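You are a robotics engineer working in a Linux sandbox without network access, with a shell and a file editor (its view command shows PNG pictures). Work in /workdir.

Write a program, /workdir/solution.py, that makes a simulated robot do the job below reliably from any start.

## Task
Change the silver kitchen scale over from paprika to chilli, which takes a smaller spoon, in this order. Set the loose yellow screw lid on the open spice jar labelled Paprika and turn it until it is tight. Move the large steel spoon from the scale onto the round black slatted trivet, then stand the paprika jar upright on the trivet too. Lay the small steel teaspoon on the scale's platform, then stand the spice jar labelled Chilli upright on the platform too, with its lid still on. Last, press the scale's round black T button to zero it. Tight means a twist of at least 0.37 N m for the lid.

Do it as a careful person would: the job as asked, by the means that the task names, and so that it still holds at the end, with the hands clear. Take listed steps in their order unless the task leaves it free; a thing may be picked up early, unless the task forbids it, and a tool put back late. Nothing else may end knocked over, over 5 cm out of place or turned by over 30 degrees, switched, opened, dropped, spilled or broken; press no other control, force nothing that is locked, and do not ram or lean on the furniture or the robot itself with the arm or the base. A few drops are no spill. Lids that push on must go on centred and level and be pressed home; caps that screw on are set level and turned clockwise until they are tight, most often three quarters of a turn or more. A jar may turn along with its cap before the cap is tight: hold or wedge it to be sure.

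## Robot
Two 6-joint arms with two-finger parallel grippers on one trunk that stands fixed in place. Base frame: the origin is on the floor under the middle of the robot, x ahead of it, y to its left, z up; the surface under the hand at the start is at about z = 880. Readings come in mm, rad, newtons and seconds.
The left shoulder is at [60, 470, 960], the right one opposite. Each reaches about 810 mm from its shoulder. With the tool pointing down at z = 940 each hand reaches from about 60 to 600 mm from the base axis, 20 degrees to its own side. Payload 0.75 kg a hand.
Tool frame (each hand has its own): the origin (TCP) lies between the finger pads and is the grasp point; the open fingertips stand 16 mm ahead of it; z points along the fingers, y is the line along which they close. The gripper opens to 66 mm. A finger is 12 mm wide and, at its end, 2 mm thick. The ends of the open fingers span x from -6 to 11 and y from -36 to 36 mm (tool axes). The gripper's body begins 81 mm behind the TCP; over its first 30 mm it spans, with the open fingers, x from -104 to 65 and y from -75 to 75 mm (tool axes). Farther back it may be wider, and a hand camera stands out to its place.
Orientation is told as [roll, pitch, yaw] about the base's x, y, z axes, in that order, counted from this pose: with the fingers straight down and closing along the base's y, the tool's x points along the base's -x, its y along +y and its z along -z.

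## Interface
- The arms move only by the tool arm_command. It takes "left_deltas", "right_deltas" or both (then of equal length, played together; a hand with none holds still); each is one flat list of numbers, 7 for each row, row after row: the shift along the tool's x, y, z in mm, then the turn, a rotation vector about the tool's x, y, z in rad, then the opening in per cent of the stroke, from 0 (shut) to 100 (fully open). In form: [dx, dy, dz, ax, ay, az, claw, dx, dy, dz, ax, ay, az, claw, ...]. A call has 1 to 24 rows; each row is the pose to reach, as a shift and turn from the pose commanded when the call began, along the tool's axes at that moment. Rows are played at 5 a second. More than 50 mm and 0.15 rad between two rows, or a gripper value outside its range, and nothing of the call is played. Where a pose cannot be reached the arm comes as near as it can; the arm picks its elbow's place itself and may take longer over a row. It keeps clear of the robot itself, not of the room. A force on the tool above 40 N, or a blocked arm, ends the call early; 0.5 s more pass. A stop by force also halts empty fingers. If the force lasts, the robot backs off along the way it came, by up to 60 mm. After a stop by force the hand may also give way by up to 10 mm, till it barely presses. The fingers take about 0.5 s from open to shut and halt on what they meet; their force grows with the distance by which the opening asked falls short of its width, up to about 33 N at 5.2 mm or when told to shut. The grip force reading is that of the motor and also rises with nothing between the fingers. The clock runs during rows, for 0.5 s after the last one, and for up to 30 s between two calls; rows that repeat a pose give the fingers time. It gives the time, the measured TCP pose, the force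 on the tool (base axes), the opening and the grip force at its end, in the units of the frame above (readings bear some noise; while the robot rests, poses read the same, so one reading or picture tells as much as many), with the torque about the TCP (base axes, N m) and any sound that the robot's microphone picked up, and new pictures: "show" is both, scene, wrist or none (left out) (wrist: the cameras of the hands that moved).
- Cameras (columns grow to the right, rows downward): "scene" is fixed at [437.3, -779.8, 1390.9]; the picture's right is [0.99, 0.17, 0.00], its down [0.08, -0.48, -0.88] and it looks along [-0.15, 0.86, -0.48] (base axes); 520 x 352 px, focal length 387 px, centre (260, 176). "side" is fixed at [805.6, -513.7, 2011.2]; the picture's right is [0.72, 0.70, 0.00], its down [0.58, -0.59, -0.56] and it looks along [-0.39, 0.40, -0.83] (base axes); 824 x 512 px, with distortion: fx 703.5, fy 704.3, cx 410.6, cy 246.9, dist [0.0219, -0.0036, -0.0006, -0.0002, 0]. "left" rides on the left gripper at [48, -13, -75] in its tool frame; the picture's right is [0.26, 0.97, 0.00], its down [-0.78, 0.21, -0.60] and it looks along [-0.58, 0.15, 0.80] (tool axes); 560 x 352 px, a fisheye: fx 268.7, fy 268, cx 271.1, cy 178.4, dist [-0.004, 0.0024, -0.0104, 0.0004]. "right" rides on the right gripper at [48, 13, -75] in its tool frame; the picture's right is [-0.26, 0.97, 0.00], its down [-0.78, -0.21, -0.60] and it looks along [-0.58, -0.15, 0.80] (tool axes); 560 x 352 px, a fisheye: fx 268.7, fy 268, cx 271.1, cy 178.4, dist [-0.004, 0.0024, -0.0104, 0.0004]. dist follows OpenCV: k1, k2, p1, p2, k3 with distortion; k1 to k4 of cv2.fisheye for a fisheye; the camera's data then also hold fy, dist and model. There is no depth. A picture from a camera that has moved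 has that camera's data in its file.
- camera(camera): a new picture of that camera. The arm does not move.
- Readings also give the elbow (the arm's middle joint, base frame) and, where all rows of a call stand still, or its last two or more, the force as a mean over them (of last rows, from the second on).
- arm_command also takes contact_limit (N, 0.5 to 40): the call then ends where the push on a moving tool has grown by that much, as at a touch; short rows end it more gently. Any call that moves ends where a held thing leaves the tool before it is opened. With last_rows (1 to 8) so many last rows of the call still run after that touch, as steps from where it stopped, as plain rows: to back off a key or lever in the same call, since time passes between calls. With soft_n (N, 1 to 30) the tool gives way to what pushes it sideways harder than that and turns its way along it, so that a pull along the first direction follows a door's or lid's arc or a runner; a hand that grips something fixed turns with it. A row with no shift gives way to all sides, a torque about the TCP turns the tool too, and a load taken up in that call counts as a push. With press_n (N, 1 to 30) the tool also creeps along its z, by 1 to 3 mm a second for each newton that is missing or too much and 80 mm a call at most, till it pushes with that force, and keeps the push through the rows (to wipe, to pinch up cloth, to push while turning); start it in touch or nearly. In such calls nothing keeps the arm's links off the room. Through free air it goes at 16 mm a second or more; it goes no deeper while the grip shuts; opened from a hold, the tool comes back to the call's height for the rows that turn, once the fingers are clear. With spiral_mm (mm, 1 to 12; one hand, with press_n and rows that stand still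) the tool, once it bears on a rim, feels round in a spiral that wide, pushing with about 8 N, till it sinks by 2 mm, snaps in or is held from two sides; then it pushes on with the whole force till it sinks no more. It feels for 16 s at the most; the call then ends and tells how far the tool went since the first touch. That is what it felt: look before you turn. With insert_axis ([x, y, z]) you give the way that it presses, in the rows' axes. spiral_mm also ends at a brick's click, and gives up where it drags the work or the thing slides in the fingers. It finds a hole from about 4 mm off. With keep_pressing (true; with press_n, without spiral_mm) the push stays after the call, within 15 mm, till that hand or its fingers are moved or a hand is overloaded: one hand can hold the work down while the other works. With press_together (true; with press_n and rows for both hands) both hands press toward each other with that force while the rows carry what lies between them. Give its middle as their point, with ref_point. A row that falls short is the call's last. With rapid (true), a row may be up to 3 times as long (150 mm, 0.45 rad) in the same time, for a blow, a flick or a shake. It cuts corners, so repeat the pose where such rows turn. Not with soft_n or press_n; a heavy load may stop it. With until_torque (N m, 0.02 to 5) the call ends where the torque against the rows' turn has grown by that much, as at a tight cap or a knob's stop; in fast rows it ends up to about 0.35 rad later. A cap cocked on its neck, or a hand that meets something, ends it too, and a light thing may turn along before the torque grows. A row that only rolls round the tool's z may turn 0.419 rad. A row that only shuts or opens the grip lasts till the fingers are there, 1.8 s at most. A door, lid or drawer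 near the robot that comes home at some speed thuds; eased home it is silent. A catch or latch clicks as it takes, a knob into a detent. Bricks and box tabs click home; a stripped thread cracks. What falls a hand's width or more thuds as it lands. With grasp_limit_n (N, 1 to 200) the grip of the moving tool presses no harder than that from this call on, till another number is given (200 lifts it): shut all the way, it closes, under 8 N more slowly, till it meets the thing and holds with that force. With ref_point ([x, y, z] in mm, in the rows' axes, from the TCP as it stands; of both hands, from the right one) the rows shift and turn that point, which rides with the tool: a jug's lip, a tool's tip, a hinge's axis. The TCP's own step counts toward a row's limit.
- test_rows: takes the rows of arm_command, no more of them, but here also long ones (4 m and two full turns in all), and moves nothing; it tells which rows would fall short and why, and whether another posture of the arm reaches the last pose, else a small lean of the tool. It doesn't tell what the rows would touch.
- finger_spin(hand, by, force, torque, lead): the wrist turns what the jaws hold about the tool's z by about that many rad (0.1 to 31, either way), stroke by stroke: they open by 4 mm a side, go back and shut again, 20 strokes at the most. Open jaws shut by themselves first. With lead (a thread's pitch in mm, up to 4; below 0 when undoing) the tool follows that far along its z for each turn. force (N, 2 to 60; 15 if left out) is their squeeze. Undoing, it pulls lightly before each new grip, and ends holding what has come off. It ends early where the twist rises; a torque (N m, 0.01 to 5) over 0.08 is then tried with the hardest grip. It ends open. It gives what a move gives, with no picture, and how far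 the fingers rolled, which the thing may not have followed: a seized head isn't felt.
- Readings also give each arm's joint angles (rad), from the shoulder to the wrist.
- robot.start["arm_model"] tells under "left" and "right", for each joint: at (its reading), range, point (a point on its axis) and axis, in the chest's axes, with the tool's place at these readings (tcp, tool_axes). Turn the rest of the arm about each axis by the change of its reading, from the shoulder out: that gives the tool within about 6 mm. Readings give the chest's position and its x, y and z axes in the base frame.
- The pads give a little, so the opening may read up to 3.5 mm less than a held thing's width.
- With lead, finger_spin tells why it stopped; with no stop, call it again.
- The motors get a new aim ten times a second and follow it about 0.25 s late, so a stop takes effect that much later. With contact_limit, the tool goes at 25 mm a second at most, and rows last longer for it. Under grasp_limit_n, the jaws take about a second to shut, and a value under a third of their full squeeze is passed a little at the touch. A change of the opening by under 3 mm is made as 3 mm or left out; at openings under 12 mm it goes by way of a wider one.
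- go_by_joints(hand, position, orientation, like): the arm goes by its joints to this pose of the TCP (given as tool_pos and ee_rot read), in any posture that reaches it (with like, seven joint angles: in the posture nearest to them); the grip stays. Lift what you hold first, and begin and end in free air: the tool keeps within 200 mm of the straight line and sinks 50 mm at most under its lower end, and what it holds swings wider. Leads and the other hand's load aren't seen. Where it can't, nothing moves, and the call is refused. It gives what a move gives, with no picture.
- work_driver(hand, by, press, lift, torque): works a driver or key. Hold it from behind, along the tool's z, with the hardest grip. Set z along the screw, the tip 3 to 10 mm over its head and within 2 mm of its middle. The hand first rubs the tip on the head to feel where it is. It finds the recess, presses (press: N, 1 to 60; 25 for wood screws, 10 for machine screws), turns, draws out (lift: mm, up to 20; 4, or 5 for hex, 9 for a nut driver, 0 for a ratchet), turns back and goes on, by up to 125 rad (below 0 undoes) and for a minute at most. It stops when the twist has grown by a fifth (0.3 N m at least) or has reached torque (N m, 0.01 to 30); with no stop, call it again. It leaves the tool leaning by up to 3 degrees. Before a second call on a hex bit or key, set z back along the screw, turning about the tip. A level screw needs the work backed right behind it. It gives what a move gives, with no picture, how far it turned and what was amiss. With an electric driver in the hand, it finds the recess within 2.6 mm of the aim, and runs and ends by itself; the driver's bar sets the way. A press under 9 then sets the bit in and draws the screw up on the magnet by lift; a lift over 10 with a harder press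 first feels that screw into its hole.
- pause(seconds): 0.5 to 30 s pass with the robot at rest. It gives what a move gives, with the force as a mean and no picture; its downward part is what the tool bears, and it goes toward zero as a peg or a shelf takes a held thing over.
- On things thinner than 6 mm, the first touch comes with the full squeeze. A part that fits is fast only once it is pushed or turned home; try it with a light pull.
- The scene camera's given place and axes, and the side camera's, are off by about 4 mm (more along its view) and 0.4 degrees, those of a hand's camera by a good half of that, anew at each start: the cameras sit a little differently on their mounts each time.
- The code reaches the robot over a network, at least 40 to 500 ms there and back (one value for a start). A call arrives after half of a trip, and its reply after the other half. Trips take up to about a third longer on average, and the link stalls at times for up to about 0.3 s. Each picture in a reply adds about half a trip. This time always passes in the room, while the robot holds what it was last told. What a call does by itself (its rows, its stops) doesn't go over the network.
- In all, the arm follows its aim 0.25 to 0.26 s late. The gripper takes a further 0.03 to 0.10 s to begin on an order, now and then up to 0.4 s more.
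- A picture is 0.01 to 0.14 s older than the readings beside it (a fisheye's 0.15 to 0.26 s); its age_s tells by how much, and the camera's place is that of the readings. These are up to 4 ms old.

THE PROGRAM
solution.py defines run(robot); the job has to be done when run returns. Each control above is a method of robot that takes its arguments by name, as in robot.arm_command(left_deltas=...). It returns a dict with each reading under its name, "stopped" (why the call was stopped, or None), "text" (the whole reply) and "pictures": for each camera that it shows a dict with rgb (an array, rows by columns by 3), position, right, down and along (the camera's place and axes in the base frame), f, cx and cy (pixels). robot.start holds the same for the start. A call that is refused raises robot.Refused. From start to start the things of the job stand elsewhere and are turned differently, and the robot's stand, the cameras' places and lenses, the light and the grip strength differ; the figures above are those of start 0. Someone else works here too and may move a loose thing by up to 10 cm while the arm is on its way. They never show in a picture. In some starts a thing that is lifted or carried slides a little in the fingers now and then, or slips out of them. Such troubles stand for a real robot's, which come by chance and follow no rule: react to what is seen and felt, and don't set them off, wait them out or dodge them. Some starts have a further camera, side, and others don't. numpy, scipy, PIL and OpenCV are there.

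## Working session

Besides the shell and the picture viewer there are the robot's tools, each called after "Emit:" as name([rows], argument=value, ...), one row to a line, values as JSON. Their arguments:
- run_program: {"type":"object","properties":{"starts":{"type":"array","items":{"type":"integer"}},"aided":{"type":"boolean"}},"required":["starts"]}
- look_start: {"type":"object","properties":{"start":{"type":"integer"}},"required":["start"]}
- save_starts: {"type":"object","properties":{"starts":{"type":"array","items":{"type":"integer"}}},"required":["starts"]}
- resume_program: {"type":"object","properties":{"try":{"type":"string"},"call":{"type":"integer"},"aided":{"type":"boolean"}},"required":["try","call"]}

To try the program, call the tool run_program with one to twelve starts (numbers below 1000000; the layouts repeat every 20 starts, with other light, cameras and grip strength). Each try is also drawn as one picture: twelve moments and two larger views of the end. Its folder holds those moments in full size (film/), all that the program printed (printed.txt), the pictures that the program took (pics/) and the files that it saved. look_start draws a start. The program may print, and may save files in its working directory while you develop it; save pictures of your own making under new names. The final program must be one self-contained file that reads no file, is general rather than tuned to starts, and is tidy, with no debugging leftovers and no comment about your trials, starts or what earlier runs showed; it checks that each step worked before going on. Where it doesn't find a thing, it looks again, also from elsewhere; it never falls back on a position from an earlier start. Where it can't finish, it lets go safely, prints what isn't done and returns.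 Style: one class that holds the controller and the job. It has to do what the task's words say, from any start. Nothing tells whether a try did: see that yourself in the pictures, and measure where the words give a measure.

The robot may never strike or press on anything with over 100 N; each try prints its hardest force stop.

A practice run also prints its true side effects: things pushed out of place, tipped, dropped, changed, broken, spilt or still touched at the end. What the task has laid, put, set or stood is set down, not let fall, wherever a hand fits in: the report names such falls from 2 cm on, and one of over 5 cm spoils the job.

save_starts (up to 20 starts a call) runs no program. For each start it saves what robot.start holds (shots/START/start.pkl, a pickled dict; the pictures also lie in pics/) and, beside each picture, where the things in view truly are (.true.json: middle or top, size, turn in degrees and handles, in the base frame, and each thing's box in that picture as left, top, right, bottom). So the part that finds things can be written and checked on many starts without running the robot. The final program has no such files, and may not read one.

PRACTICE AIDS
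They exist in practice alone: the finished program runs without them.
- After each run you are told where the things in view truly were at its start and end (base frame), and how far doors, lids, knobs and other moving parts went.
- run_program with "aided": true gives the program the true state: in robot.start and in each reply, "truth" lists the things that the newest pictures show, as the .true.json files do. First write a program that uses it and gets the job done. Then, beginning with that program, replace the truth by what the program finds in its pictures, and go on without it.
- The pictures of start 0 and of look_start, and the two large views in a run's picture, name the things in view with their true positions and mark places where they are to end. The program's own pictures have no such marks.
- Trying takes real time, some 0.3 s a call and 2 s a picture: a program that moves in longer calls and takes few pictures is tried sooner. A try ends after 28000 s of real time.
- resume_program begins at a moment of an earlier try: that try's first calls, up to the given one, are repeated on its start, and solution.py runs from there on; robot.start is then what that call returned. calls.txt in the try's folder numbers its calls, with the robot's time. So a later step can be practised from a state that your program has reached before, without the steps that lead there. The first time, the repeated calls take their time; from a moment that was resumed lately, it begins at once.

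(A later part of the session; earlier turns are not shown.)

```bash
cd /workdir && cat src/a_geom.py src/a_things.py
```

```text
"""Change the kitchen scale over from paprika to chilli.

The arms are soft and their readings are off, so the hand cameras first map the counter's wood grain;
each later picture is matched to that map, which tells where the hand truly is. Things are found in the
same pictures by their colours and outlines, and heights are felt with the joints' torques.
Lengths are in mm, angles in rad, places in the base frame. A stance is (x, y, z, yaw, lean) of a tool.
"""
import math
from types import SimpleNamespace

import cv2
import numpy as np
from scipy.linalg import block_diag
from scipy.ndimage import maximum_filter1d, median
from scipy.spatial.transform import Rotation

HANDS = ("left", "right")
JOINTS = [0, 1, 3, 4, 5, 6]             # the readings carry a dummy third joint
UP = np.array([0.0, 0.0, 1.0])
DOWN = np.diag([-1.0, 1.0, -1.0])       # tool axes with the fingers straight down
TABLE = 880.0
DEG = math.pi / 180
MM_PER_CLAW = 0.66                      # the gap between the fingers for each per cent of the stroke
REACH = 592.0                           # from the shoulder to the wrist, short of a straight elbow
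CLEARANCE = 18.0                        # by which a carried thing passes over what is under it
TRAVEL = TABLE + 155                    # at this height an empty hand passes over everything

# Sizes of the things, in mm.
LID_RADIUS, LID_HEIGHT = 19.5, 18.0
JAR_RADIUS, NECK_RADIUS, JAR_HEIGHT, SPICE_LEVEL, CLOSED_HEIGHT = 21.5, 16.6, 100.0, 62.0, 103.0
SEATED_HEIGHT = 106.5                   # with the lid set on but not yet screwed down
JAR_PAD = (2.0, 0.0, 6.0)               # the point of the tool that a held jar's axis runs through
TEASPOON = 0.74                         # its size, as a share of the large spoon's
SCALE_HALF, SCALE_TOP = np.array([110.0, 85.0]), TABLE + 18
BUTTON = (-86.0, -55.0, 3.0)            # in the scale's axes, as is the platform's middle
PLATFORM = (18.0, 0.0)
TRIVET_RADIUS, TRIVET_TOP, SLAT_PITCH = 90.0, TABLE + 18, 20.0

# Twists on the lid, in N m: what to aim for, and the least that is tight for sure, the wrist's friction allowed for.
FIRM_TWIST, LEAST_TWIST = 0.62, 0.5

# Torques of the shoulder and the elbow, in N m, at which they slip against their friction: rising, sinking.
SLIP_UP, SLIP_DOWN = np.array([-3.2, -1.9]), np.array([2.0, 1.8])

# The map of the counter's wood grain: corner, cell size and cell counts.
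MAP_CORNER = np.array([170.0, -520.0])
MAP_CELL = 1.25
MAP_SHAPE = (380, 900)

# From where the right hand surveys the counter: x, y, height over it, yaw and lean in degrees. The left mirrors it.
OUTLOOKS = ((250, -280, 240, 0, -5), (255, -120, 210, 10, 0), (430, -230, 220, 150, 0), (340, -330, 240, 70, 10))

# The visible edges of an open finger, in tool axes.
FINGER_CORNERS = np.array([[12.3, 42.0, -4.3], [8.0, 33.0, 16.0], [-2.0, 33.0, 16.0], [-12.3, 35.8, -14.3]])
# Corners of a finger as the hand's camera sees it, with y counted from its pad.
FINGER_HULL = np.array([[8, 0, 17], [-2, 0, 17], [-36, 8, -81], [0, 45, -81], [25, 28, -56], [13, 10, -4.0]])

# Spread of an arm's calibration: joint zeros, sag of shoulder, elbow and wrist,
# shift and turn of the hand, height of the base; then of one pose about it.
CALIBRATION_SPREAD = np.r_[[2.5 * DEG] * 6, [0.7 * DEG] * 3, [0.7] * 3, [0.3 * DEG] * 3, 3.0]
POSE_SPREAD = np.r_[[1.0] * 3, [0.25 * DEG] * 3]


# ---------------------------------------------------------------- geometry

def turn(vector):
    """Rotation matrix of a rotation vector."""
    return cv2.Rodrigues(np.asarray(vector, float))[0]


def turn_vector(matrix):
    return Rotation.from_matrix(matrix).as_rotvec()


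def nearest_rotation(matrix):
    u, _, v = np.linalg.svd(np.asarray(matrix, float))
    return u @ v


def unit(vector):
    return vector / np.linalg.norm(vector, axis=-1, keepdims=True)


def wrap(angle, period=2 * math.pi):
    return (angle + period / 2) % period - period / 2


def heading(angle):
    return np.stack([np.cos(angle), np.sin(angle), np.zeros_like(angle, float)], -1)


def bearing(vector):
    return np.arctan2(vector[..., 1], vector[..., 0])


def at_height(point, z):
    return np.array([point[0], point[1], z], float)


def apart(a, b):
    """Distance between two points as seen from above."""
    return math.hypot(a[0] - b[0], a[1] - b[1])


def tool_axes(stance):
    """Tool axes for stances (x, y, z, yaw, lean): the fingers lean from straight down toward the heading yaw."""
    ahead, aside, lean = heading(stance[..., 3]), heading(stance[..., 3] + math.pi / 2), stance[..., 4:]
    return np.stack([-ahead * np.cos(lean) - UP * np.sin(lean), aside, ahead * np.sin(lean) - UP * np.cos(lean)], -1)


def shifted(stance, shift):
    return stance + np.r_[shift, 0, 0]


def between(stances, stride):
    """Stances along straight legs through the given ones, at most `stride` mm and 0.1 rad apart."""
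    legs = []
    for a, b in zip(stances, stances[1:]):
        count = math.ceil(max(np.linalg.norm(b[:3] - a[:3]) / stride, np.linalg.norm(b[3:] - a[3:]) / 0.1, 1))
        legs.append(np.linspace(a, b, count + 1)[1:])
    return np.vstack(legs)


def angle_about(axis, a, b):
    cross = (axis[0] * (a[1] * b[2] - a[2] * b[1]) + axis[1] * (a[2] * b[0] - a[0] * b[2])
             + axis[2] * (a[0] * b[1] - a[1] * b[0]))
    return math.atan2(cross, a @ b - (a @ axis) * (b @ axis))


# -------------------------------------------------------------- kinematics

def make_arm(start, hand):
    model = start["arm_model"][hand]
    chest, origin = np.array(start["chest axes"], float).T, np.array(start["chest position"], float)
    picture = start["pictures"][hand]
    axes = Rotation.from_euler("xyz", start[hand + "_ee_rot"]).as_matrix() @ DOWN
    camera = nearest_rotation(np.array([picture[k] for k in ("right", "down", "along")]).T)
    return SimpleNamespace(
        hand=hand, at=np.array(model["at"])[JOINTS], range=np.array(model["range"])[JOINTS],
        point=np.array(model["point"])[JOINTS] @ chest.T + origin,
        axis=unit(np.array(model["axis"])[JOINTS] @ chest.T),
        tcp=chest @ model["tcp"] + origin, axes=nearest_rotation(chest @ np.array(model["tool_axes"]).T),
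        camera_place=axes.T @ (picture["position"] - np.array(start[hand + "_tool_pos"])),
        camera_axes=axes.T @ camera, calibration=np.zeros(len(CALIBRATION_SPREAD)),
        residue=np.zeros(6), claw=100.0, held=None, load=None, aim=None, ways=np.zeros(6), adrift=True,
        twist=0.0, lean=0.0, parked=False, steadying=False)


def chain(arm, q):
    """Nominal tool place and axes at the joint angles q, and each joint's point and axis."""
    rotation, shift, points, axes = np.eye(3), np.zeros(3), [], []
    for point, axis, angle in zip(arm.point, arm.axis, q - arm.at):
        points.append(rotation @ point + shift)
        axes.append(rotation @ axis)
        rotation = rotation @ turn(axis * angle)
        shift = points[-1] - rotation @ point
    return rotation @ arm.tcp + shift, rotation @ arm.axes, np.array(points), np.array(axes)


def unchain(arm, place, axes, near, margin=0.0):
    """Nominal joint angles nearest to `near` for a tool pose, or None if there are none."""
    whole, axis = axes @ arm.axes.T, arm.axis
    upper, fore = arm.point[2] - arm.point[1], arm.point[4] - arm.point[2]
    wrist = place + whole @ (arm.point[4] - arm.tcp) - arm.point[1]
    lengths = np.linalg.norm(upper), np.linalg.norm(fore)
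    if np.linalg.norm(wrist) > sum(lengths) - 0.5 - 100 * margin:
        return None
    waist = angle_about(axis[0], upper + fore, wrist)
    bend = angle_about(axis[2], upper, fore)
    cosine = (wrist @ wrist - upper @ upper - fore @ fore) / (2 * lengths[0] * lengths[1])
    elbow = math.copysign(math.acos(max(cosine, -1)), bend) - bend
    shoulder = angle_about(axis[1], upper + turn(axis[2] * elbow) @ fore, turn(-axis[0] * waist) @ wrist)
    rest = (turn(axis[0] * waist) @ turn(axis[1] * shoulder) @ turn(axis[2] * elbow)).T @ whole
    found = []
    for sign in (1, -1):
        pitch = sign * math.acos(np.clip(axis[3] @ rest @ axis[5], -1, 1)) - angle_about(axis[4], axis[3], axis[5])
        roll = angle_about(axis[3], turn(axis[4] * pitch) @ axis[5], rest @ axis[5])
        spin = angle_about(axis[5], axis[4], (turn(axis[3] * roll) @ turn(axis[4] * pitch)).T @ rest @ axis[4])
        q = wrap(arm.at + [waist, shoulder, elbow, roll, pitch, spin])
        if np.all(q > arm.range[:, 0] + margin) and np.all(q < arm.range[:, 1] - margin):
            found.append(q)
    return min(found, key=lambda q: np.abs(q - near)[:5].sum(), default=None)


def dead_band(arm, q):
    """Middle and half width of the band in which the command may lead each joint without moving it."""
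    place, _, points, _ = chain(arm, q)
    lever = apart((points[2] + points[4] + place) / 3, points[1])
    return (np.array([0, 0.275 - 0.00315 * lever, 0.2, 0, 0, 0]) * DEG,
            np.array([0.07, 0.55 + 0.00085 * lever, 0.27, 0.05, 0.17, 0.22]) * DEG)


def calibrated(arm, q):
    """True tool pose at the joint readings q, and how it changes with the calibration."""
    x = arm.calibration
    place, _, points, axes = chain(arm, q)
    load = np.zeros((6, 3))
    for column, (joint, middle, span) in enumerate(((1, (points[2] + points[4] + place) / 3, 400.0),
                                                    (2, (points[4] + place) / 2, 300.0), (4, place, 400.0))):
        load[joint, column] = -np.cross(axes[joint], middle - points[joint])[2] / span
    place, tool, points, axes = chain(arm, q + x[:6] + load @ x[6:9])
    joints = np.vstack([np.cross(axes, place - points).T, axes.T])
    slope = np.hstack([joints, joints @ load, block_diag(tool, tool), np.r_[UP, 0, 0, 0][:, None]])
    return place + tool @ x[9:12] + UP * x[15], tool @ turn(x[12:15]), slope


def true_pose(arm, q, residue=None):
    place, axes, _ = calibrated(arm, q)
    residue = arm.residue if residue is None else residue
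    return place + residue[:3], turn(residue[3:]) @ axes


def joints_for(arm, place, axes, near):
    """Joint readings close to `near` at which the tool truly has this pose, or None."""
    q = near
    for _ in range(4):
        nominal, true = chain(arm, q), true_pose(arm, q)
        q = unchain(arm, place - true[0] + nominal[0], nominal[1] @ true[1].T @ axes, q)
        if q is None:
            break
    return q


# ----------------------------------------------------------------- cameras

def make_view(picture, arm, q, gap):
    return SimpleNamespace(
        rgb=picture["rgb"], focal=np.array([picture["f"], picture.get("fy", picture["f"])]),
        centre=np.array([picture["cx"], picture["cy"]]), lens=[float(k) for k in picture["dist"]],
        arm=arm, q=q, gap=gap, residue=np.zeros(6), place=None, axes=None, tool=None)


def pose_view(view):
    """Place a view's camera by its arm's calibration and the view's own residue."""
    view.tool = place, axes = true_pose(view.arm, view.q, view.residue)
    view.place, view.axes = place + axes @ view.arm.camera_place, axes @ view.arm.camera_axes


def lens_factor(view, angle):
    k, square = view.lens, angle * angle
    return 1 + square * (k[0] + square * (k[1] + square * (k[2] + square * k[3])))


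def project(view, points):
    """Pixels at which the fisheye shows these points."""
    local = (points - view.place) @ view.axes
    radius = np.hypot(local[..., 0], local[..., 1]) + 1e-9
    angle = np.minimum(np.arctan2(radius, local[..., 2]), 1.4)
    return local[..., :2] * (angle * lens_factor(view, angle) / radius)[..., None] * view.focal + view.centre


def on_plane(view, z):
    """For each pixel, where it looks at the plane at height z."""
    flat = (np.indices(view.rgb.shape[:2])[::-1].transpose(1, 2, 0) - view.centre) / view.focal
    angle = radius = np.linalg.norm(flat, axis=-1, keepdims=True) + 1e-9
    for _ in range(2):
        angle = radius / lens_factor(view, angle)
    ways = np.concatenate([flat * np.sin(angle) / radius, np.cos(angle)], -1) @ view.axes.T
    return view.place + ways * (z - view.place[2]) / np.minimum(ways[..., 2:], -0.01)


def sample(image, pixels, outside=0, smooth=cv2.INTER_LINEAR):
    return cv2.remap(image, pixels.astype(np.float32), None, smooth, borderValue=[outside] * 4)


def plane_grid(corner, shape, cell, z):
    x, y = (corner[k] + cell * np.arange(shape[k]) for k in (0, 1))
    return np.stack(np.broadcast_arrays(x[:, None], y[None, :], float(z)), -1)


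def blur(image, sigma):
    return cv2.GaussianBlur(image, (0, 0), sigma)


def masked_blur(image, mask, sigma):
    return blur(image * mask, sigma) / (blur(mask, sigma) + 1e-4)


def shrink(mask, size):
    return cv2.erode(mask.astype(np.uint8), np.ones((size, size)), borderValue=0) > 0


def grow(mask, size):
    return cv2.dilate(mask.astype(np.uint8), np.ones((size, size))) > 0


def read_colours(view):
    """Log brightness, and the two log colour ratios taken relative to the counter's wood."""
    log = np.log(blur(view.rgb.astype(np.float32), 0.7) + 4)
    red, warm, light = log[..., 0] - log[..., 1], log[..., 1] - log[..., 2], log[..., 1]
    likely = (red > 0.15) & (red < 0.7) & (warm > 0.3) & (warm < 1.5) & (log[..., 0] > 4.2)
    usual = [np.median(c[likely]) for c in (red, warm, light)] if likely.sum() > 500 else [0.4, 0.8, 4.9]
    view.red, view.warm, view.light, view.usual = red - usual[0], warm - usual[1], light - usual[2], usual
    wood = (abs(view.red) < 0.12) & (abs(view.warm) < 0.3) & (abs(view.light) < 0.55)
    view.wood = cv2.morphologyEx(wood.astype(np.uint8), cv2.MORPH_CLOSE, np.ones((3, 3))) > 0


# ----------------------------------------------------------- the grain map

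def grain_of(view):
    """A view's wood grain laid out on the map's cells, with a weight for each cell."""
    grid = plane_grid(MAP_CORNER, MAP_SHAPE, MAP_CELL, TABLE)
    pixels = project(view, grid)
    pixel_size = ((grid - view.place) ** 2).sum(-1) / max(view.place[2] - TABLE, 1) / view.focal[0]
    mask = ((sample(shrink(view.wood, 5).astype(np.float32), pixels) > 0.99) & (pixel_size < 3.2)).astype(np.float32)
    light = np.log(view.rgb[..., :2].astype(np.float32).sum(-1) + 10)
    flat = np.where(pixel_size < 0.7, sample(blur(light, 1.0), pixels), sample(light, pixels, smooth=cv2.INTER_CUBIC))
    band = masked_blur(flat, mask, 0.9) - masked_blur(flat, mask, 3.5)
    band = np.clip(band / np.sqrt(masked_blur(band * band, mask, 8) + 1e-5), -2.5, 2.5) * mask
    return band, (mask / np.maximum(pixel_size, 1.0) ** 3).astype(np.float32)


def match_grain(first, second, reach, step, half=15):
    """Points of one grain picture and where the other shows them, within `reach` cells."""
    size = 2 * half + 1
    cover = [cv2.blur((weight > 0).astype(np.float32), (size, size)) for _, weight in (first, second)]
    padded, pairs = np.pad(second[0], reach + half), []
    for i in range(half, MAP_SHAPE[0] - half, step):
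        for j in range(half, MAP_SHAPE[1] - half, step):
            if cover[0][i, j] < 0.6 or cover[1][i, j] < 0.5:
                continue
            patch = first[0][i - half:i + half + 1, j - half:j + half + 1]
            window = padded[i:i + size + 2 * reach, j:j + size + 2 * reach]
            score = cv2.matchTemplate(window, patch, cv2.TM_CCORR) / ((patch * patch).sum() + 1e-3)
            a, b = np.unravel_index(score.argmax(), score.shape)
            if min(a, b) < 1 or max(a, b) >= 2 * reach or score[a, b] < 0.35:
                continue
            s = score[a - 1:a + 2, b - 1:b + 2]
            mixed = (s[2, 2] + s[0, 0] - s[0, 2] - s[2, 0]) / 4
            curve = -np.array([[s[2, 1] + s[0, 1] - 2 * s[1, 1], mixed], [mixed, s[1, 2] + s[1, 0] - 2 * s[1, 1]]])
            if np.linalg.det(curve) > 1e-5:
                fine = np.clip(np.linalg.solve(curve, [s[2, 1] - s[0, 1], s[1, 2] - s[1, 0]]) / 2, -1, 1)
                pairs.append([[i, j], [i + a - reach + fine[0], j + b - reach + fine[1]]])
    flat = np.reshape(pairs, (-1, 2, 2)) * MAP_CELL + MAP_CORNER
    points = np.concatenate([flat, np.full((len(flat), 2, 1), TABLE)], -1)
    return points[:, 0], points[:, 1]


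def sight_lines(view, points):
    return unit((points - view.place) @ view.axes)


def on_counter(view, lines):
    """Where sight lines meet the counter, and how that changes with the tool's pose."""
    ways = lines @ view.axes.T
    points = view.place + ways * ((TABLE - view.place[2]) / ways[:, 2])[:, None]
    slide = np.eye(3)[:2] - (ways[:, :2] / ways[:, 2:])[:, :, None] * UP
    return points[:, :2], np.concatenate([slide, np.cross((points - view.tool[0])[:, None], slide)], -1)


# ------------------------------------------------------------ fitting outlines

def find_steps(image, pixels, normals, reach):
    """Along each normal, the offset and size of the image's steepest fall within `reach` pixels."""
    offsets = np.arange(-reach - 1, reach + 1.01, 0.5)
    profile = sample(image, pixels[:, None] + normals[:, None] * offsets[:, None], np.nan)
    fall = np.nan_to_num(profile[:, :-2] - profile[:, 2:])
    best = fall[:, 1:-1].argmax(1) + 1
    before, peak, after = (fall[np.arange(len(fall)), best + k] for k in (-1, 0, 1))
    fine = np.clip((before - after) / np.minimum(before - 2 * peak + after, -1e-6) / 2, -0.5, 0.5)
    size = np.where((peak >= before) & (peak >= after), peak, 0)
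    return offsets[best + 1] + 0.5 * fine, np.where(np.isnan(profile).any(1), -1, size)


def fit_outline(outline, guess, spread, images, reaches, least_step):
    """Fit the parameters of an outline to the edges in some pictures.

    outline(parameters) gives, for each picture, the outline's pixels and pixels just outside
    them; the pictures are brighter inside. Gives the parameters and the share of points that fit.
    """
    guess, spread = np.array(guess, float), np.array(spread, float)
    x = guess.copy()
    for reach in reaches:
        drawn = outline(x)
        normals = [unit(outside - pixels) for pixels, outside in drawn]
        found = [find_steps(image, pixels, n, reach) for image, (pixels, _), n in zip(images, drawn, normals)]
        miss, step = (np.concatenate(part) for part in zip(*found))
        slope = np.array([np.concatenate([((moved[0] - base[0]) * n).sum(1)
                                          for moved, base, n in zip(outline(x + nudge), drawn, normals)])
                          for nudge in np.diag(spread * 0.01)]).T * 100
        change = np.zeros(len(x))
        for tolerance in (max(reach / 2, 0.7), max(reach / 4, 0.7), max(reach / 8, 0.7)):
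            weight = (step > least_step) / (1 + ((miss - slope @ change) / tolerance) ** 2) ** 2 / tolerance ** 2
            change = np.linalg.solve(slope.T @ (slope * weight[:, None]) + np.eye(len(x)),
                                     slope.T @ (miss * weight) + (guess - x) / spread)
        x = x + change * spread
    fitting = (step > least_step) & (abs(miss - slope @ change) < 1.2)
    return x, float(fitting.sum() / max((step >= 0).sum(), 0.7 * len(step)))


def fit_mount(views):
    """The hand camera's place on the tool, from the open fingers' edges in its pictures."""
    probe = SimpleNamespace(**vars(views[0]))
    probe.axes, along = probe.arm.camera_axes, np.linspace(0.15, 0.85, 14)[:, None]

    def outline(place):
        probe.place, pixels, outside = place, [], []
        for side in (1, -1):
            corners = project(probe, FINGER_CORNERS * [1, side, 1])
            for first, second in zip(corners, corners[1:]):
                normal = unit(second - first)[::-1] * [1, -1]
                pixels.append(first + along * (second - first))
                outside.append(pixels[-1] + normal * np.sign(normal @ (first - corners.mean(0))))
        return [(np.vstack(pixels), np.vstack(outside))]

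    image = np.median([np.sqrt(blur(view.rgb[..., 0].astype(np.float32), 0.5)) for view in views], axis=0)
    return fit_outline(outline, probe.arm.camera_place, [2.5] * 3, [-image], (14, 10, 6, 3, 2, 2), 0.5)


# ------------------------------------------------- things and the room between

def make_thing(name, kind, size=1.0):
    """A thing of the job. Its place is the middle of its foot; of the counter, scale and trivet, of the top.

    In its own axes, `blocks` are upright blocks (offset, half length, half width, rounding, top) that
    enclose it, `skin` are points on it, `hold` is where it is gripped and `pad` the tool's point for that.
    `claw` is the opening to approach it with and `width` the range of the gap when it is held. It is `lost`
    while it has to be looked for, and `faint` if it was missed at a place where it then turned out to be.
    """
    thing = SimpleNamespace(name=name, kind=kind, size=size, place=None, yaw=0.0, claw=100.0, lost=False, faint=False)
    if kind == "counter":
        thing.blocks = [(1000, 1000, 2000, 0, 0)]
    elif kind == "scale":
        thing.blocks = [(0, *(SCALE_HALF - 15), 15, 0)]
    elif kind == "trivet":
        thing.blocks = [(0, 0, 0, TRIVET_RADIUS, 0)]
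    elif kind == "spoon":
        u = np.r_[np.linspace(-94, 30, 9), 42, 62, 82, 93]
        half, height = spoon_shape(u)
        thing.skin = size * np.vstack([np.c_[u, side * half, z] for side in (1, -1) for z in (0 * u, height + 3)])
        thing.blocks = [size * np.array(block) for block in ((-28, 61, 0, 6, 17), (62, 13, 0, 20, 18))]
        thing.hold, thing.pad, thing.width, thing.claw = (-22 * size, 0, 1.2), (3, 0, 16), (3.0, 14.0), 55.0
    else:
        radius = LID_RADIUS if kind == "lid" else JAR_RADIUS
        thing.skin = np.vstack([ring(UP * z, radius, 12) for z in np.linspace(0, size, 2 if kind == "lid" else 5)])
        thing.blocks = [(0, 0, 0, radius, size)]
        thing.hold, thing.pad = ((0, 0, 12), (2, 0, 9)) if kind == "lid" else ((0, 0, 62), JAR_PAD)
        thing.width = (2 * LID_RADIUS - 5, 2 * radius + 3)
    if kind == "fallen jar":
        thing.skin, thing.hold = (points @ turn([0, -math.pi / 2, 0]) + [-size / 2, 0, JAR_RADIUS]
                                  for points in (thing.skin, thing.hold))
        thing.blocks = [(0, size / 2 - 10, JAR_RADIUS - 10, 10, 2 * JAR_RADIUS)]
    return thing


def remake(thing, kind, size):
    vars(thing).update(vars(make_thing(thing.name, kind, size)), place=thing.place)


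def moved(thing, place, yaw, slack):
    """Whether a pose is more than `slack` mm from a thing's, or for a spoon, at an angle to it."""
    return np.linalg.norm(place - thing.place) > slack or thing.kind == "spoon" and abs(wrap(yaw - thing.yaw)) > 0.2


def rests_on(thing, middle, yaw, half):
    """Whether a thing's foot is on the square of this half width about a middle."""
    offset = thing.place - middle
    return abs(offset[2]) < 1 and abs(offset @ heading(yaw)) < half and abs(offset @ heading(yaw + math.pi / 2)) < half


def block_distances(points, thing):
    """For each of a thing's blocks, how far points are beside it and how far above it."""
    offsets = points - thing.place
    u, v = offsets @ heading(thing.yaw), offsets @ heading(thing.yaw + math.pi / 2)
    for middle, length, width, rounding, top in thing.blocks:
        du, dv = abs(u - middle) - length, abs(v) - width
        aside = np.hypot(np.maximum(du, 0), np.maximum(dv, 0)) + np.minimum(np.maximum(du, dv), 0) - rounding
        yield aside, offsets[..., 2] - top


def beside(points, thing):
    """How far points are outside a thing's outline, as seen from above."""
    return np.min([aside for aside, _ in block_distances(points, thing)], axis=0)


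def room(points, things, level):
    """For each set of points, their least distance from the things that rise above a level."""
    least = np.full(points.shape[:-2], 100.0)
    for thing in things:
        if thing.place[2] + max(block[4] for block in thing.blocks) > level + 1:
            for aside, above in block_distances(points, thing):
                least = np.minimum(least, np.maximum(aside, above).min(-1))
    return least


def lift_needed(points, things, margin):
    """For each set of points, how far it has to rise to pass over the things that are within a margin of it."""
    return np.max([np.where(aside < margin, CLEARANCE - above, -100).max(-1)
                   for thing in things for aside, above in block_distances(points, thing)], axis=0)


def hand_points(gap):
    """Points on the fingers, the gripper's body, its cameras and the wrist, in tool axes."""
    z = np.array([16, 6, -4, -20, -38, -56, -70.0])
    front, back, thick = (np.interp(-z, [-16, 4, 56, 81], ends) for ends in ([-3, -9, -26, -36], [9, 13, 25, 25], [2, 9, 30, 42]))
    parts = [np.c_[x, side * (gap / 2 + y), z] for x in (front, back) for y in (0 * z, thick) for side in (1, -1)]
    for xs, ys, z in (((-36, -3, 30), np.linspace(-75, 75, 7), -81), ((-104, -82, -60), (-24, 0, 24), -81),
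                      ((48, 65), (-30, 0, 30), -68), ((-50, 0, 50), (-45, 0, 45), -150), ((-45, 45), (-45, 45), -230)):
        parts.append([(x, y, z) for x in xs for y in ys])
    return np.vstack(parts)


def carried(stances, points):
    """Where points given in tool axes are at each stance."""
    return stances[..., None, :3] + points @ np.swapaxes(tool_axes(stances), -1, -2)


def gripping(thing, place, thing_yaw, yaw, lean):
    """The stances that grip a thing at a place, for arrays of its headings and the hand's yaws and leans."""
    thing_yaw, yaw, lean = np.broadcast_arrays(thing_yaw, yaw, lean)
    stance = np.stack([0 * yaw, 0 * yaw, 6 * abs(np.sin(lean)) * (thing.kind == "spoon"), yaw, lean], -1)
    stance[..., :3] += in_axes(place, thing_yaw, *thing.hold) - tool_axes(stance) @ thing.pad
    return stance


def wrist_offset(arm, stances):
    return stances[..., :3] - 200 * tool_axes(stances)[..., 2] - arm.point[1]


def wrist_turn(arm, stances):
    """How far the hand is turned from the arm's own heading."""
    return wrap(stances[..., 3] - bearing(wrist_offset(arm, stances)))


def unwound(arm, stance):
    """The stance with its yaw counted the way that the wrist turns to it."""
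    return np.r_[stance[:3], bearing(wrist_offset(arm, stance)) + wrist_turn(arm, stance), stance[4]]


def within_reach(arm, stances, slack=0.0):
    """Which stances the arm takes with ease; `slack` allows so many more mm of stretch and degrees of wrist."""
    span, turned = np.linalg.norm(wrist_offset(arm, stances), axis=-1), wrist_turn(arm, stances)
    return ((span > 190 - slack) & (span < REACH + slack) & (abs(turned) < (155 + slack) * DEG)
            & (stances[..., 4] * np.cos(turned) > -(16 + slack / 3) * DEG))


def drawn_back(stances, distance):
    """The stances drawn back along the fingers."""
    stances = stances.copy()
    stances[..., :3] -= tool_axes(stances)[..., 2] * distance
    return stances


def hovering(arm, stances, behind=0.0):
    """Where a hand starts down to these stances; from a little behind that its camera sees more."""
    z = np.maximum(stances[..., 2:3] + 100, TRAVEL)
    stances = drawn_back(stances, (z - stances[..., 2:3]) / np.maximum(np.cos(stances[..., 4:]), 0.8))
    stances[..., :3] -= behind * heading(stances[..., 3])
    return raised(arm, stances, z[..., 0])


def raised(arm, stances, z):
    """The stances taken to a height, and drawn toward the shoulder where that would be out of reach."""
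    stances = stances.copy()
    stances[..., 2] = z
    offset = wrist_offset(arm, stances)
    most = np.sqrt((REACH - 3) ** 2 - offset[..., 2:] ** 2)
    stances[..., :2] -= unit(offset[..., :2]) * np.maximum(np.linalg.norm(offset[..., :2], axis=-1, keepdims=True) - most, 0)
    return stances
```

```bash
cd /workdir && cat src/a_see.py
```

```text
# ------------------------------------------------------------ finding things

def ramp(values, low, high):
    return np.clip((values - low) / (high - low), 0, 1).astype(np.float32)


def opened(image, size):
    return cv2.morphologyEx(image, cv2.MORPH_OPEN, cv2.getStructuringElement(cv2.MORPH_ELLIPSE, (size, size)))


def read_materials(view):
    """How much each pixel looks like the yellow lids, spice, the scale, the trivet or the counter; and its fine detail."""
    colour = 1 + view.warm / view.usual[1]
    lit = ramp(view.light, -2.4, -1.9)
    yellow = ramp(0.25 * np.clip(view.warm, 0, 1) - view.red, 0.04, 0.27) * ramp(view.light, -1.1, -0.7)
    view.yellow = opened(np.minimum(yellow, ramp(colour, 0.28, 0.6)), 5)
    view.spice = ramp(view.red, 0.15, 0.4) * ramp(view.light + view.red, -1.3, -0.9)
    view.grey = ramp(colour, 0.8, 0.3) * ramp(-view.red, 0.05, 0.2) * lit
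    view.black = ramp(-view.red, 0.03, 0.22) * ramp(-view.light, -0.15, 0.25)
    view.fine = view.light - blur(view.light, 1.5)
    view.counter = view.wood.astype(np.float32)


def hand_shadow(view, load=None):
    """Mark the pixels that are clear of the fingers, of what they hold, and of the lens's rim."""
    rows, columns = np.indices(view.rgb.shape[:2])
    clear = (np.hypot(columns - view.centre[0], rows - view.centre[1]) < 1.03 * view.focal[0]).astype(np.uint8)
    place, axes = view.tool
    for side in (1, -1):
        corners = (FINGER_HULL + [0, view.gap / 2, 0]) * [1, side, 1]
        edge = np.concatenate([np.linspace(a, b, 8) for a, b in zip(corners, np.roll(corners, 1, 0))])
        cv2.fillConvexPoly(clear, cv2.convexHull(project(view, place + edge @ axes.T).astype(np.int32)), 0)
    if load is not None:
        cv2.fillConvexPoly(clear, cv2.convexHull(project(view, place + load @ axes.T).astype(np.int32)), 0)
    view.clear = shrink(clear, 5).astype(np.float32)


def without(view, things):
    """A copy of a view in which some things count as hidden, with what speaks for a jar's lid and body in the rest."""
    view = SimpleNamespace(**{**vars(view), "clear": view.clear.copy()})
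    for thing in things:
        pixels = project(view, in_axes(thing.place, thing.yaw, *thing.skin.T))
        cv2.fillConvexPoly(view.clear, cv2.convexHull(pixels.astype(np.int32)), 0)
    view.marks = view.clear * (view.yellow - 0.35), view.clear * (view.spice - 0.5 * view.counter)
    return view


def sweep(views, material, z, cell=2.5, around=None, reach=150.0):
    """A material laid out on the plane at height z: its mean over the views, their weight, and the grid."""
    corner, span = MAP_CORNER - 20, np.array(MAP_SHAPE) * MAP_CELL
    if around is not None:
        corner, span = around[:2] - reach, np.full(2, 2 * reach)
    grid = plane_grid(corner, (span / cell).astype(int), cell, z)
    total = weight = np.zeros(grid.shape[:2], np.float32)
    for view in views:
        pixels = project(view, grid)
        pixel_size = ((grid - view.place) ** 2).sum(-1) / max(view.place[2] - z, 1) / view.focal[0]
        own = sample(view.clear, pixels) * ramp(-pixel_size, -5.0, -3.5) / np.maximum(pixel_size, 1.2) ** 2
        total, weight = total + own * sample(getattr(view, material), pixels), weight + own
    return (total / (weight + 1e-6)).astype(np.float32), weight.astype(np.float32), grid


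def contrast(image, seen, inside, outside):
    """The mean of an image under one stencil less its mean under another, at every place."""
    means = []
    for stencil, unseen in ((inside, 0.0), (outside, 0.3)):
        stencil = (stencil / stencil.sum()).astype(np.float32)
        total, cover = (cv2.filter2D(layer, -1, stencil, borderType=cv2.BORDER_CONSTANT) for layer in (image * seen, seen))
        lack = np.maximum(0.65 - cover, 0)
        means.append((total + unseen * lack) / (cover + lack))
    return means[0] - means[1]


def best_places(views, material, z, stencils, reach, yaws=(0.0,), count=3, cell=2.5, around=None, allowed=None):
    """Poses (score, place, yaw) at which a flat shape stands out best in a material.

    stencils(u, v) tells for points in the shape's own axes whether they are in it, and just around it.
    """
    image, weight, grid = sweep(views, material, z, cell, around, 125.0 + reach)
    seen = weight > 0.02
    x, y = (np.indices((2 * int(reach / cell) + 1,) * 2) - int(reach / cell)) * cell
    scores = np.array([contrast(image, seen.astype(np.float32), *stencils(x * math.cos(yaw) + y * math.sin(yaw),
                                                                           y * math.cos(yaw) - x * math.sin(yaw)))
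                       for yaw in yaws])
    if allowed is not None:
        scores[:, ~allowed(grid)] = -1
    found = []
    for _ in range(count):
        k, i, j = np.unravel_index(scores.argmax(), scores.shape)
        found.append((float(scores[k, i, j]), grid[i, j].copy(), yaws[k]))
        scores[:, np.linalg.norm(grid - grid[i, j], axis=-1) < max(15, reach / 5)] = -1
    return found


def disc_stencils(radius, clear, rim):
    return lambda u, v: (np.hypot(u, v) < radius, (np.hypot(u, v) > clear) & (np.hypot(u, v) < rim))


def masked(view, image):
    return np.where(view.clear.T > 0, image.T, np.nan).T.astype(np.float32, order="C")


def cylinder_outline(view, place, radius, low, high, ends=(True, True), count=12):
    """Pixels on an upright cylinder's silhouette, and pixels just outside it."""
    place = at_height(place, 0)
    toward, tangent = bearing(view.place - place), math.acos(min(radius / (apart(view.place, place) + 1e-6), 1))
    along = np.linspace(0.05, 0.95, count)
    parts = [(toward + side * tangent + 0 * along, low + along * (high - low)) for side in (1, -1)]
    if ends[0]:
        parts.append((toward + tangent * (2 * along - 1), low + 0 * along))
    if ends[1]:
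        parts += [(toward + side * (tangent + along * (math.pi - tangent)), high + 0 * along) for side in (1, -1)]
    angle, z = np.hstack(parts)
    ways = np.c_[np.cos(angle), np.sin(angle), 0 * angle]
    points = place + radius * ways + z[:, None] * UP
    pixels, ahead = project(view, points), project(view, points + ways)
    run = np.vstack([np.gradient(part, axis=0) for part in np.split(pixels, len(parts))]) + 1e-6
    normal = unit(run)[:, ::-1] * [1, -1]
    return pixels, pixels + normal * np.sign(((ahead - pixels) * normal).sum(1) + 1e-9)[:, None]


def facing(views, place, most=4):
    """The nearest views that show a place."""
    shown = [v for v in views if sample(v.clear, project(v, place[None, None]))[0, 0] > 0.5]
    return sorted(shown, key=lambda view: np.linalg.norm(view.place - place))[:most]


def narrowing(views, place, slack):
    """Search reaches in pixels, from `slack` mm in the nearest view down to the finest."""
    zoom = max(view.focal[0] / np.linalg.norm(view.place - place) for view in views)
    return [max(round(slack * zoom * share), 2) for share in (1, 0.6, 0.3, 0.15, 0)]


def fit_lid(views, height, foot, yaw=0.0):
    """The thing (fit, foot, 0) of this height near this place that ends in a yellow lid."""
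    top = foot + height * UP
    views = facing(views, top)
    if not views:
        return 0.0, foot, 0.0

    def silhouette(view, x):
        middle, radius = at_height(x, top[2] - 0.7), LID_RADIUS + x[2]
        if apart(view.place, top) < 1.15 * LID_RADIUS:
            return rim_outline(view, ring(middle, radius), ring(middle, radius, turned=0.02))
        return cylinder_outline(view, middle, radius, top[2] - LID_HEIGHT + 0.5, middle[2], (height > LID_HEIGHT, True))

    x, share = fit_outline(lambda x: [silhouette(view, x) for view in views], [foot[0], foot[1], 0], [5, 5, 0.3],
                           [masked(view, view.yellow) for view in views], narrowing(views, top, 9), 0.12)
    return share, at_height(x, foot[2]), 0.0


def gauge_lid(view, foot):
    """The foot, height included, of a lid that is between the fingers, and how well the silhouette fits."""
    view = SimpleNamespace(**vars(view))
    hand_shadow(view)
    return fit_outline(lambda x: [cylinder_outline(view, x, LID_RADIUS - 0.3, x[2] + 0.8, x[2] + LID_HEIGHT - 1, count=16)],
                       foot, [6, 6, 6], [masked(view, view.yellow)], (22, 14, 8, 4, 2, 2), 0.12)


def jar_cover(views, foot, axis, height, near):
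    """In mm2 at the distance of `near`, how much a closed jar would cover of yellow and of red rather than of the counter."""
    cover, angles = np.zeros(2), np.arange(20)[:, None] * math.pi / 10
    for view in views:
        side = unit(np.cross(axis, view.place - foot))
        rim = np.cos(angles) * side + np.sin(angles) * np.cross(axis, side)
        for part, (radius, *ends) in enumerate(((LID_RADIUS, height - LID_HEIGHT, height), (JAR_RADIUS, 0, 70))):
            pixels = project(view, np.vstack([foot + end * axis + (radius - 0.5) * rim for end in ends]))
            inside = cv2.fillConvexPoly(np.zeros(view.clear.shape, np.uint8), cv2.convexHull(pixels.round().astype(np.int32)), 1)
            area = cv2.countNonZero(inside) * (np.linalg.norm(near - view.place) / view.focal[0]) ** 2
            cover[part] += cv2.mean(view.marks[part], inside)[0] * area / len(views)
    return cover


def climb(score, guesses, steps):
    """From the best of some guesses, the way up to the highest score near it."""
    best = max(np.array(guesses, float), key=score)
    for share in np.repeat([1, 0.5, 0.25], 3):
        best = max([best, *(best + share * np.diag(steps)), *(best - share * np.diag(steps))], key=score)
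    return best


def gauge_jar(view, height, *side_views):
    """The foot and the tilt ahead of a jar that the view's hand holds; it can slide and swing between the pads."""
    own, (place, axes) = SimpleNamespace(**vars(view)), view.tool
    hand_shadow(own)
    views, pad = [without(own, []), *side_views], place + axes @ JAR_PAD

    def pose(x):
        axis = turn(x[0] * axes[:, 1]) @ UP
        return pad - x[1] * axis + x[2] * np.cross(axes[:, 1], axis), axis

    x = climb(lambda x: jar_cover(views, *pose(x), height, pad).sum() - 2 * x[2] ** 2,
              [(tilt * DEG, length, 0) for tilt in range(-64, 65, 8) for length in range(50, 105, 6)], [4 * DEG, 3, 3])
    return pose(x)[0], x[0]


def fit_fallen_jar(views, height, place, yaw):
    """The jar (fit, middle, heading to the lid) that lies with its lid near to where it would be in this pose."""
    lid = in_axes(place, yaw, height / 2 - 9, 0, JAR_RADIUS)
    views = facing(views, lid)
    if not views:
        return 0.0, place, yaw

    def cover(x):
        return jar_cover(views, at_height(x, lid[2]) - (height - 9) * heading(x[2]), heading(x[2]), height, lid)

    x = climb(lambda x: cover(x).sum(), [(*lid[:2], yaw) for yaw in np.arange(24) * 15 * DEG], [4, 4, 5 * DEG])
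    share = np.minimum(cover(x) / [500, 1000], 1).min()
    return share, at_height(x, place[2]) - (height / 2 - 9) * heading(x[2]), wrap(x[2])


def spot_fallen_jars(views, height, level, around, allowed):
    """Rough poses (score, middle, 0) of jars that lie at this level; only the lid's place is right."""
    spots = spot_lids(views, JAR_RADIUS, level, around, allowed)
    return [(score, place - [height / 2 - 9, 0, 0], yaw) for score, place, yaw in spots]


def spot_lids(views, height, level, around, allowed):
    """Rough poses (score, place, 0) of things of this height that stand at this level and end in a yellow lid."""
    return best_places(views, "yellow", level + height - 2, disc_stencils(17, 27, 38), 40, around=around, allowed=allowed)


def edge_strength(view, foot, shifts, *cylinder):
    """For each shift of a cylinder, by how much the colour changes more across its silhouette than just outside."""
    (pixels, outside), *moved = (cylinder_outline(view, foot + nudge, *cylinder) for nudge in np.eye(4, 3, -1))
    points = pixels + np.tensordot(shifts, [part[0] - pixels for part in moved[:2]], 1)
    colour = masked(view, np.dstack([view.light, view.red, view.warm / 2]))
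    across = np.array([sample(colour, points + out * (outside - pixels), np.nan) for out in (-1, 1, 3.5, 5.5)])
    changes = np.sqrt(np.linalg.norm(across[::2] - across[1::2], axis=-1))
    return np.minimum(changes[0], 0.8) - np.minimum(changes[1], 0.8)


def fit_open_jar(views, height, foot, yaw=0.0):
    """The open jar (fit, foot, 0) near this place, by the silhouettes of its body and its neck."""
    views, z = facing(views, foot + SPICE_LEVEL * UP), foot[2]
    if not views:
        return 0.0, foot, 0.0
    parts = (JAR_RADIUS - 0.2, z + 12, z + 72, (False, False), 20), (NECK_RADIUS, z + 90, z + height - 1, (False, True), 10)
    for step in (1.2, 0.25):
        shifts, fits = (np.indices((21, 21)).reshape(2, -1).T - 10) * step, 1.0
        for cylinder in parts:
            fits = fits * np.sqrt(shown_mean(np.hstack([edge_strength(view, foot, shifts, *cylinder) for view in views]), 0.6))
        foot = foot + np.r_[shifts[fits.argmax()], 0]
    lidded = shown_mean(mean_at(views, "yellow", ring(foot + height * UP, 10, 12)[None]), 0.3)[0] > 0.5
    return fits.max() * (not lidded), foot, 0.0


def spot_open_jars(views, height, level, around, allowed):
    """Rough poses (score, place, 0) of open jars that stand at this level."""
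    return best_places(views, "spice", level + SPICE_LEVEL, disc_stencils(15, 34, 44), 45, around=around, allowed=allowed)


def shown_mean(values, least):
    """The mean of each row's numbers, kept above zero; less where under a share `least` of the row are numbers."""
    return np.maximum(np.nansum(values, 1) / np.maximum(np.isfinite(values).sum(1), least * values.shape[1]), 0.001)


def in_axes(place, yaw, u, v, z=0.0):
    """Points given along and across a thing's heading, and above its place."""
    u, v, z = (np.asarray(part, float)[..., None] for part in (u, v, z))
    return place + u * heading(yaw) + v * heading(yaw + math.pi / 2) + z * UP


def mean_at(views, material, points):
    """The mean of a material at rows of points, over the views that show them; not a number where none does."""
    total = weight = np.zeros(points.shape[:-1])
    for view in views:
        pixels = project(view, points)
        own = (sample(view.clear, pixels) > 0.9) / np.linalg.norm(points - view.place, axis=-1) ** 3
        total, weight = total + own * sample(getattr(view, material), pixels), weight + own
    return np.where(weight > 0, total / (weight + 1e-15), np.nan)


def rim_outline(view, points, ahead):
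    """Pixels of an edge's points and pixels just outside; `ahead` lie along the edge, anticlockwise from above."""
    pixels = project(view, points)
    return pixels, pixels + unit(project(view, ahead) - pixels)[:, ::-1] * [-1, 1]


def ring(place, radius, count=40, turned=0.0):
    angle = np.arange(count) * 2 * math.pi / count + turned
    return in_axes(place, 0.0, radius * np.cos(angle), radius * np.sin(angle))


def fit_disc(views, image_of, place, radius, slack):
    """The middle of a flat round thing near this place, and how well its edge fits."""
    views = facing(views, place)
    if not views:
        return place, 0.0

    def outline(x):
        middle = at_height(x, place[2])
        return [rim_outline(view, ring(middle, radius + x[2]), ring(middle, radius + x[2], turned=0.02)) for view in views]

    x, share = fit_outline(outline, [place[0], place[1], 0], [5, 5, 0.5], [masked(view, image_of(view)) for view in views],
                           narrowing(views, place, slack), 0.12)
    return at_height(x, place[2]), share


def fit_scale(views, place, yaw):
    """The scale near this pose: how well its edges fit, the middle of its top, and its heading."""
    views = sorted(views, key=lambda view: np.linalg.norm(view.place - place))[:6]
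    along = np.linspace(-1, 1, 14)
    (long, wide), one = SCALE_HALF, np.ones(14)
    u = np.r_[along * (long - 22), long * one, -along * (long - 22), -long * one]
    v = np.r_[-wide * one, along * (wide - 22), wide * one, -along * (wide - 22)]
    du, dv = np.repeat([1, 0, -1, 0], 14), np.repeat([0, 1, 0, -1], 14)

    def outline(x):
        middle = at_height(x, SCALE_TOP - 1)
        return [rim_outline(view, in_axes(middle, x[2], u, v), in_axes(middle, x[2], u + du, v + dv)) for view in views]

    x, share = fit_outline(outline, [place[0], place[1], yaw], [6, 6, 0.08], [masked(v, v.grey) for v in views],
                           narrowing(views, place, 8), 0.15)
    return share, at_height(x, SCALE_TOP), x[2]


def button_mark(view, place):
    """From 0 to 1, how clearly a view shows a dark button at this place."""
    inside, outside = mean_at([view], "light", np.array([ring(place, 5.5, 12), ring(place, 12.5, 12)]))
    return float(np.nan_to_num(ramp(np.sort(outside)[2] - np.median(inside), 0.05, 0.3)))


def shows_zero(view, scale):
    """Whether the display has ink in its middle only, as for "0 g"; a weight on the platform fills its width."""
    along, across = np.meshgrid(BUTTON[0] + np.arange(-6.0, 9.0), np.r_[-24:-17, 18:25, -14:-4, 5:15])
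    ink = np.ptp(mean_at([view], "light", in_axes(scale.place, scale.yaw, along, across)), axis=1)
    return bool(ink[:14].mean() < 0.45 * ink[14:].mean())


def find_counter_edge(views):
    """A point on the counter's front edge, and the heading from there into the counter."""
    edges = [(x, yaw) for x in np.arange(150.0, 340.0, 2.0) for yaw in np.arange(-8, 9) * DEG]
    along = np.linspace(-250, 300, 40)
    inside, outside = (mean_at(views, "counter", np.array([in_axes(np.array([x, 0, TABLE]), yaw, u, along) for x, yaw in edges]))
                       for u in (3.0, -3.0))
    x, yaw = edges[np.nan_to_num(inside - outside).sum(1).argmax()]
    return np.array([x, 0, TABLE]), yaw


def find_scale(views):
    """Scales (fit, middle of the top, heading away from the end with the button)."""
    def stencils(u, v):
        beyond = np.maximum(abs(u) - SCALE_HALF[0], abs(v) - SCALE_HALF[1])
        return (beyond < -4) & (beyond > -30), (beyond > 8) & (beyond < 25)

    score, place, yaw = best_places(views, "grey", SCALE_TOP, stencils, 175, np.arange(-18, 18) * 5 * DEG, 1, 5.0)[0]
    share, place, yaw = fit_scale(views, place, yaw)
    marks = [sum(button_mark(view, in_axes(place, end, *BUTTON)) for view in views) for end in (yaw, yaw + math.pi)]
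    return [(share, place, wrap(yaw + math.pi * np.argmax(marks)))] if score > 0.6 and share > 0.5 else []


def find_trivet(views, around=None):
    """Trivets (fit, middle of the top, heading of the slats)."""
    def stencils(u, v):
        radius = np.hypot(u, v)
        return abs(radius - TRIVET_RADIUS + 3) < 3.5, abs(radius - TRIVET_RADIUS - 14) < 6

    score, place, _ = best_places(views, "black", TRIVET_TOP - 2, stencils, 112, count=1, around=around)[0]
    place, share = fit_disc(views, lambda view: view.black, place, TRIVET_RADIUS - 0.5, 5)
    yaws, along = np.arange(-90, 90) * DEG, np.linspace(-45, 45, 16)
    across = np.arange(-3, 3.1, 0.5) * SLAT_PITCH
    u, v = (part.ravel() for part in np.meshgrid(along, across))
    black = mean_at(facing(views, place), "black", np.array([in_axes(place, yaw, u, v) for yaw in yaws]))
    stripes = np.nan_to_num(black - 0.4) @ np.cos(2 * math.pi * v / SLAT_PITCH) / len(v)
    sure = score > 0.2 and share > 0.45 and stripes.max() > 0.1
    return [(share, at_height(place, TRIVET_TOP), yaws[stripes.argmax()])] if sure else []


def shows_trivet(view, trivet, counter):
    """Whether the trivet's rim is where it should be, with bare counter round it, so far as a view shows that."""
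    rings = np.array([ring(trivet.place, TRIVET_RADIUS + out, 72) for out in (-3.5, 14, 22)])
    black = mean_at([view], "black", rings)
    seen = np.isfinite(black[0])
    right = (black[0] > 0.4) & ~((black[1:] > 0.4) & (beside(rings[1:], counter) < -8)).any(0)
    note('    rim', seen.sum(), np.mean(right[seen]) if seen.any() else '-')
    return seen.sum() < 8 or right[seen].mean() > 0.6


def spoon_shape(u):
    """Half width and height of the large spoon at distances u from its middle toward the bowl."""
    handle = np.interp(u, [-94.5, -92, -84, -55, 0, 30, 34], [0, 3.5, 5.6, 5.2, 2.8, 2.5, 0], 0, 0)
    bowl = 19.3 * np.maximum(1 - ((u - 62) / 32.5) ** 2, 0) ** 0.7
    return np.maximum(handle, bowl), np.interp(u, [-94.5, -26, 10, 30, 94.5], [2, 9, 14, 14, 12])


def unlike_slats(view, points, trivet, inside):
    """For the pixels inside the trivet, by how much each is brighter or greyer than the rest of its slat or gap."""
    lane = np.round((points[inside] - trivet.place) @ heading(trivet.yaw + math.pi / 2) + TRIVET_RADIUS).astype(int)
    unlike = np.zeros(inside.shape, np.float32)
    if inside.any():
        colours = 0.7 * view.light[inside], -view.red[inside]
        usual = [median(colour, lane, np.arange(2 * int(TRIVET_RADIUS))) for colour in colours]
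        unlike[inside] = np.min([sum(np.maximum(colour - along[lane + shift], 0) for colour, along in zip(colours, usual))
                                 for shift in range(-2, 3)], axis=0)
    return unlike


def read_steel(view, counter, scale, trivet, others):
    """A copy of a view with what shows of a spoon: its lack of colour on the counter, the break in the slats
    on the trivet, its edges on the scale. The other things, and what lies off the counter, count as hidden."""
    view, high, low = without(view, others), on_plane(view, SCALE_TOP), on_plane(view, TABLE)
    off_scale, off_trivet = (np.array([beside(high, base), beside(low, base)]) for base in (scale, trivet))
    view.clear = view.clear * ((off_scale[0] < -6) | (off_scale.min(0) > 4)) * (beside(low, counter) < -3)
    edges = blur(cv2.dilate(ramp(abs(view.fine), 0.015, 0.06), np.ones((3, 3))), 0.7)
    plain = ramp(-view.red, 0.04, 0.25) * np.where(off_trivet.min(0) < 3, ramp(view.light, 0.1, 0.4), 1)
    unlike = unlike_slats(view, high, trivet, (off_trivet.max(0) < -8) & (view.clear > 0))
    broken = cv2.morphologyEx(ramp(unlike, 0.1, 0.3), cv2.MORPH_CLOSE, np.ones((3, 3)))
    view.steel = np.where(off_scale[0] < -6, edges, np.maximum(plain, broken)).astype(np.float32)
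    return view


def spoon_fit(views, size, places, yaws):
    """For each pose, how much more steel there is on a spoon's outline than beside it: in the bowl, in the handle."""
    u = np.r_[np.linspace(-88, 24, 18), 62 + 31 * np.sin(np.linspace(-1.1, 1.5, 10))]
    u, side, bowl = np.r_[u, u], np.repeat([-1, 1], len(u)), np.r_[u, u] > 30
    half, height = spoon_shape(u)
    steel = []
    for out in (-2.2, -0.8, 4.0, 7.0):
        along = size * u + out * bowl * (u - 62) / 32
        across = side * (size * half + out * np.where(bowl, half / 19.5, 1))
        steel.append(mean_at(views, "steel", in_axes(places[:, None], yaws[:, None], along, across, size * height)))
    rise = (steel[0] + steel[1] - steel[2] - steel[3]) / 2
    return shown_mean(rise[:, bowl], 0.6), shown_mean(rise[:, ~bowl], 0.4)


def fit_spoon(views, size, place, yaw, whole=True):
    """The spoon (fit, middle, heading) near this pose; if not by the whole of it, then only across its handle."""
    views = facing(views, in_axes(place, yaw, 20 * size, 0), 5) or views
    offsets = (np.indices((9, 5, 5)).reshape(3, -1) - [[4], [2], [2]]) * [[3.0 * whole], [2.2], [2.2 * DEG]]
    for step in (1.0, 0.5, 0.2):
        du, dv, dyaw = offsets * step
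        places, yaws = in_axes(place, yaw, du, dv), yaw + dyaw
        bowl, handle = spoon_fit(views, size, places, yaws)
        fits = np.sqrt(bowl * handle) if whole else handle
        place, yaw = places[fits.argmax()], yaws[fits.argmax()]
    return fits.max(), place, wrap(yaw)


def spot_spoons(views, size, level, around, allowed):
    """Rough poses (score, middle, heading to the bowl) of spoons of this size that lie at this level."""
    def stencils(u, v):
        half = size * spoon_shape(u / size)[0]
        inside = abs(v) < half
        off = cv2.distanceTransform((~inside).astype(np.uint8), cv2.DIST_L2, 3) * 2.5
        return inside / (half + 4), (off > 5) & (off < 14)

    return best_places(views, "steel", level + 10 * size, stencils, 95 * size + 14, np.arange(-30, 30) * 6 * DEG,
                       around=around, allowed=allowed)


# For each kind of loose thing: how it is spotted, how it is fitted, and the fit at which it is there for sure.
FINDERS = {"spoon": (spot_spoons, fit_spoon, 0.45), "open jar": (spot_open_jars, fit_open_jar, 0.23),
           "jar": (spot_lids, fit_lid, 0.6), "lid": (spot_lids, fit_lid, 0.6),
           "fallen jar": (spot_fallen_jars, fit_fallen_jar, 0.6)}
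```

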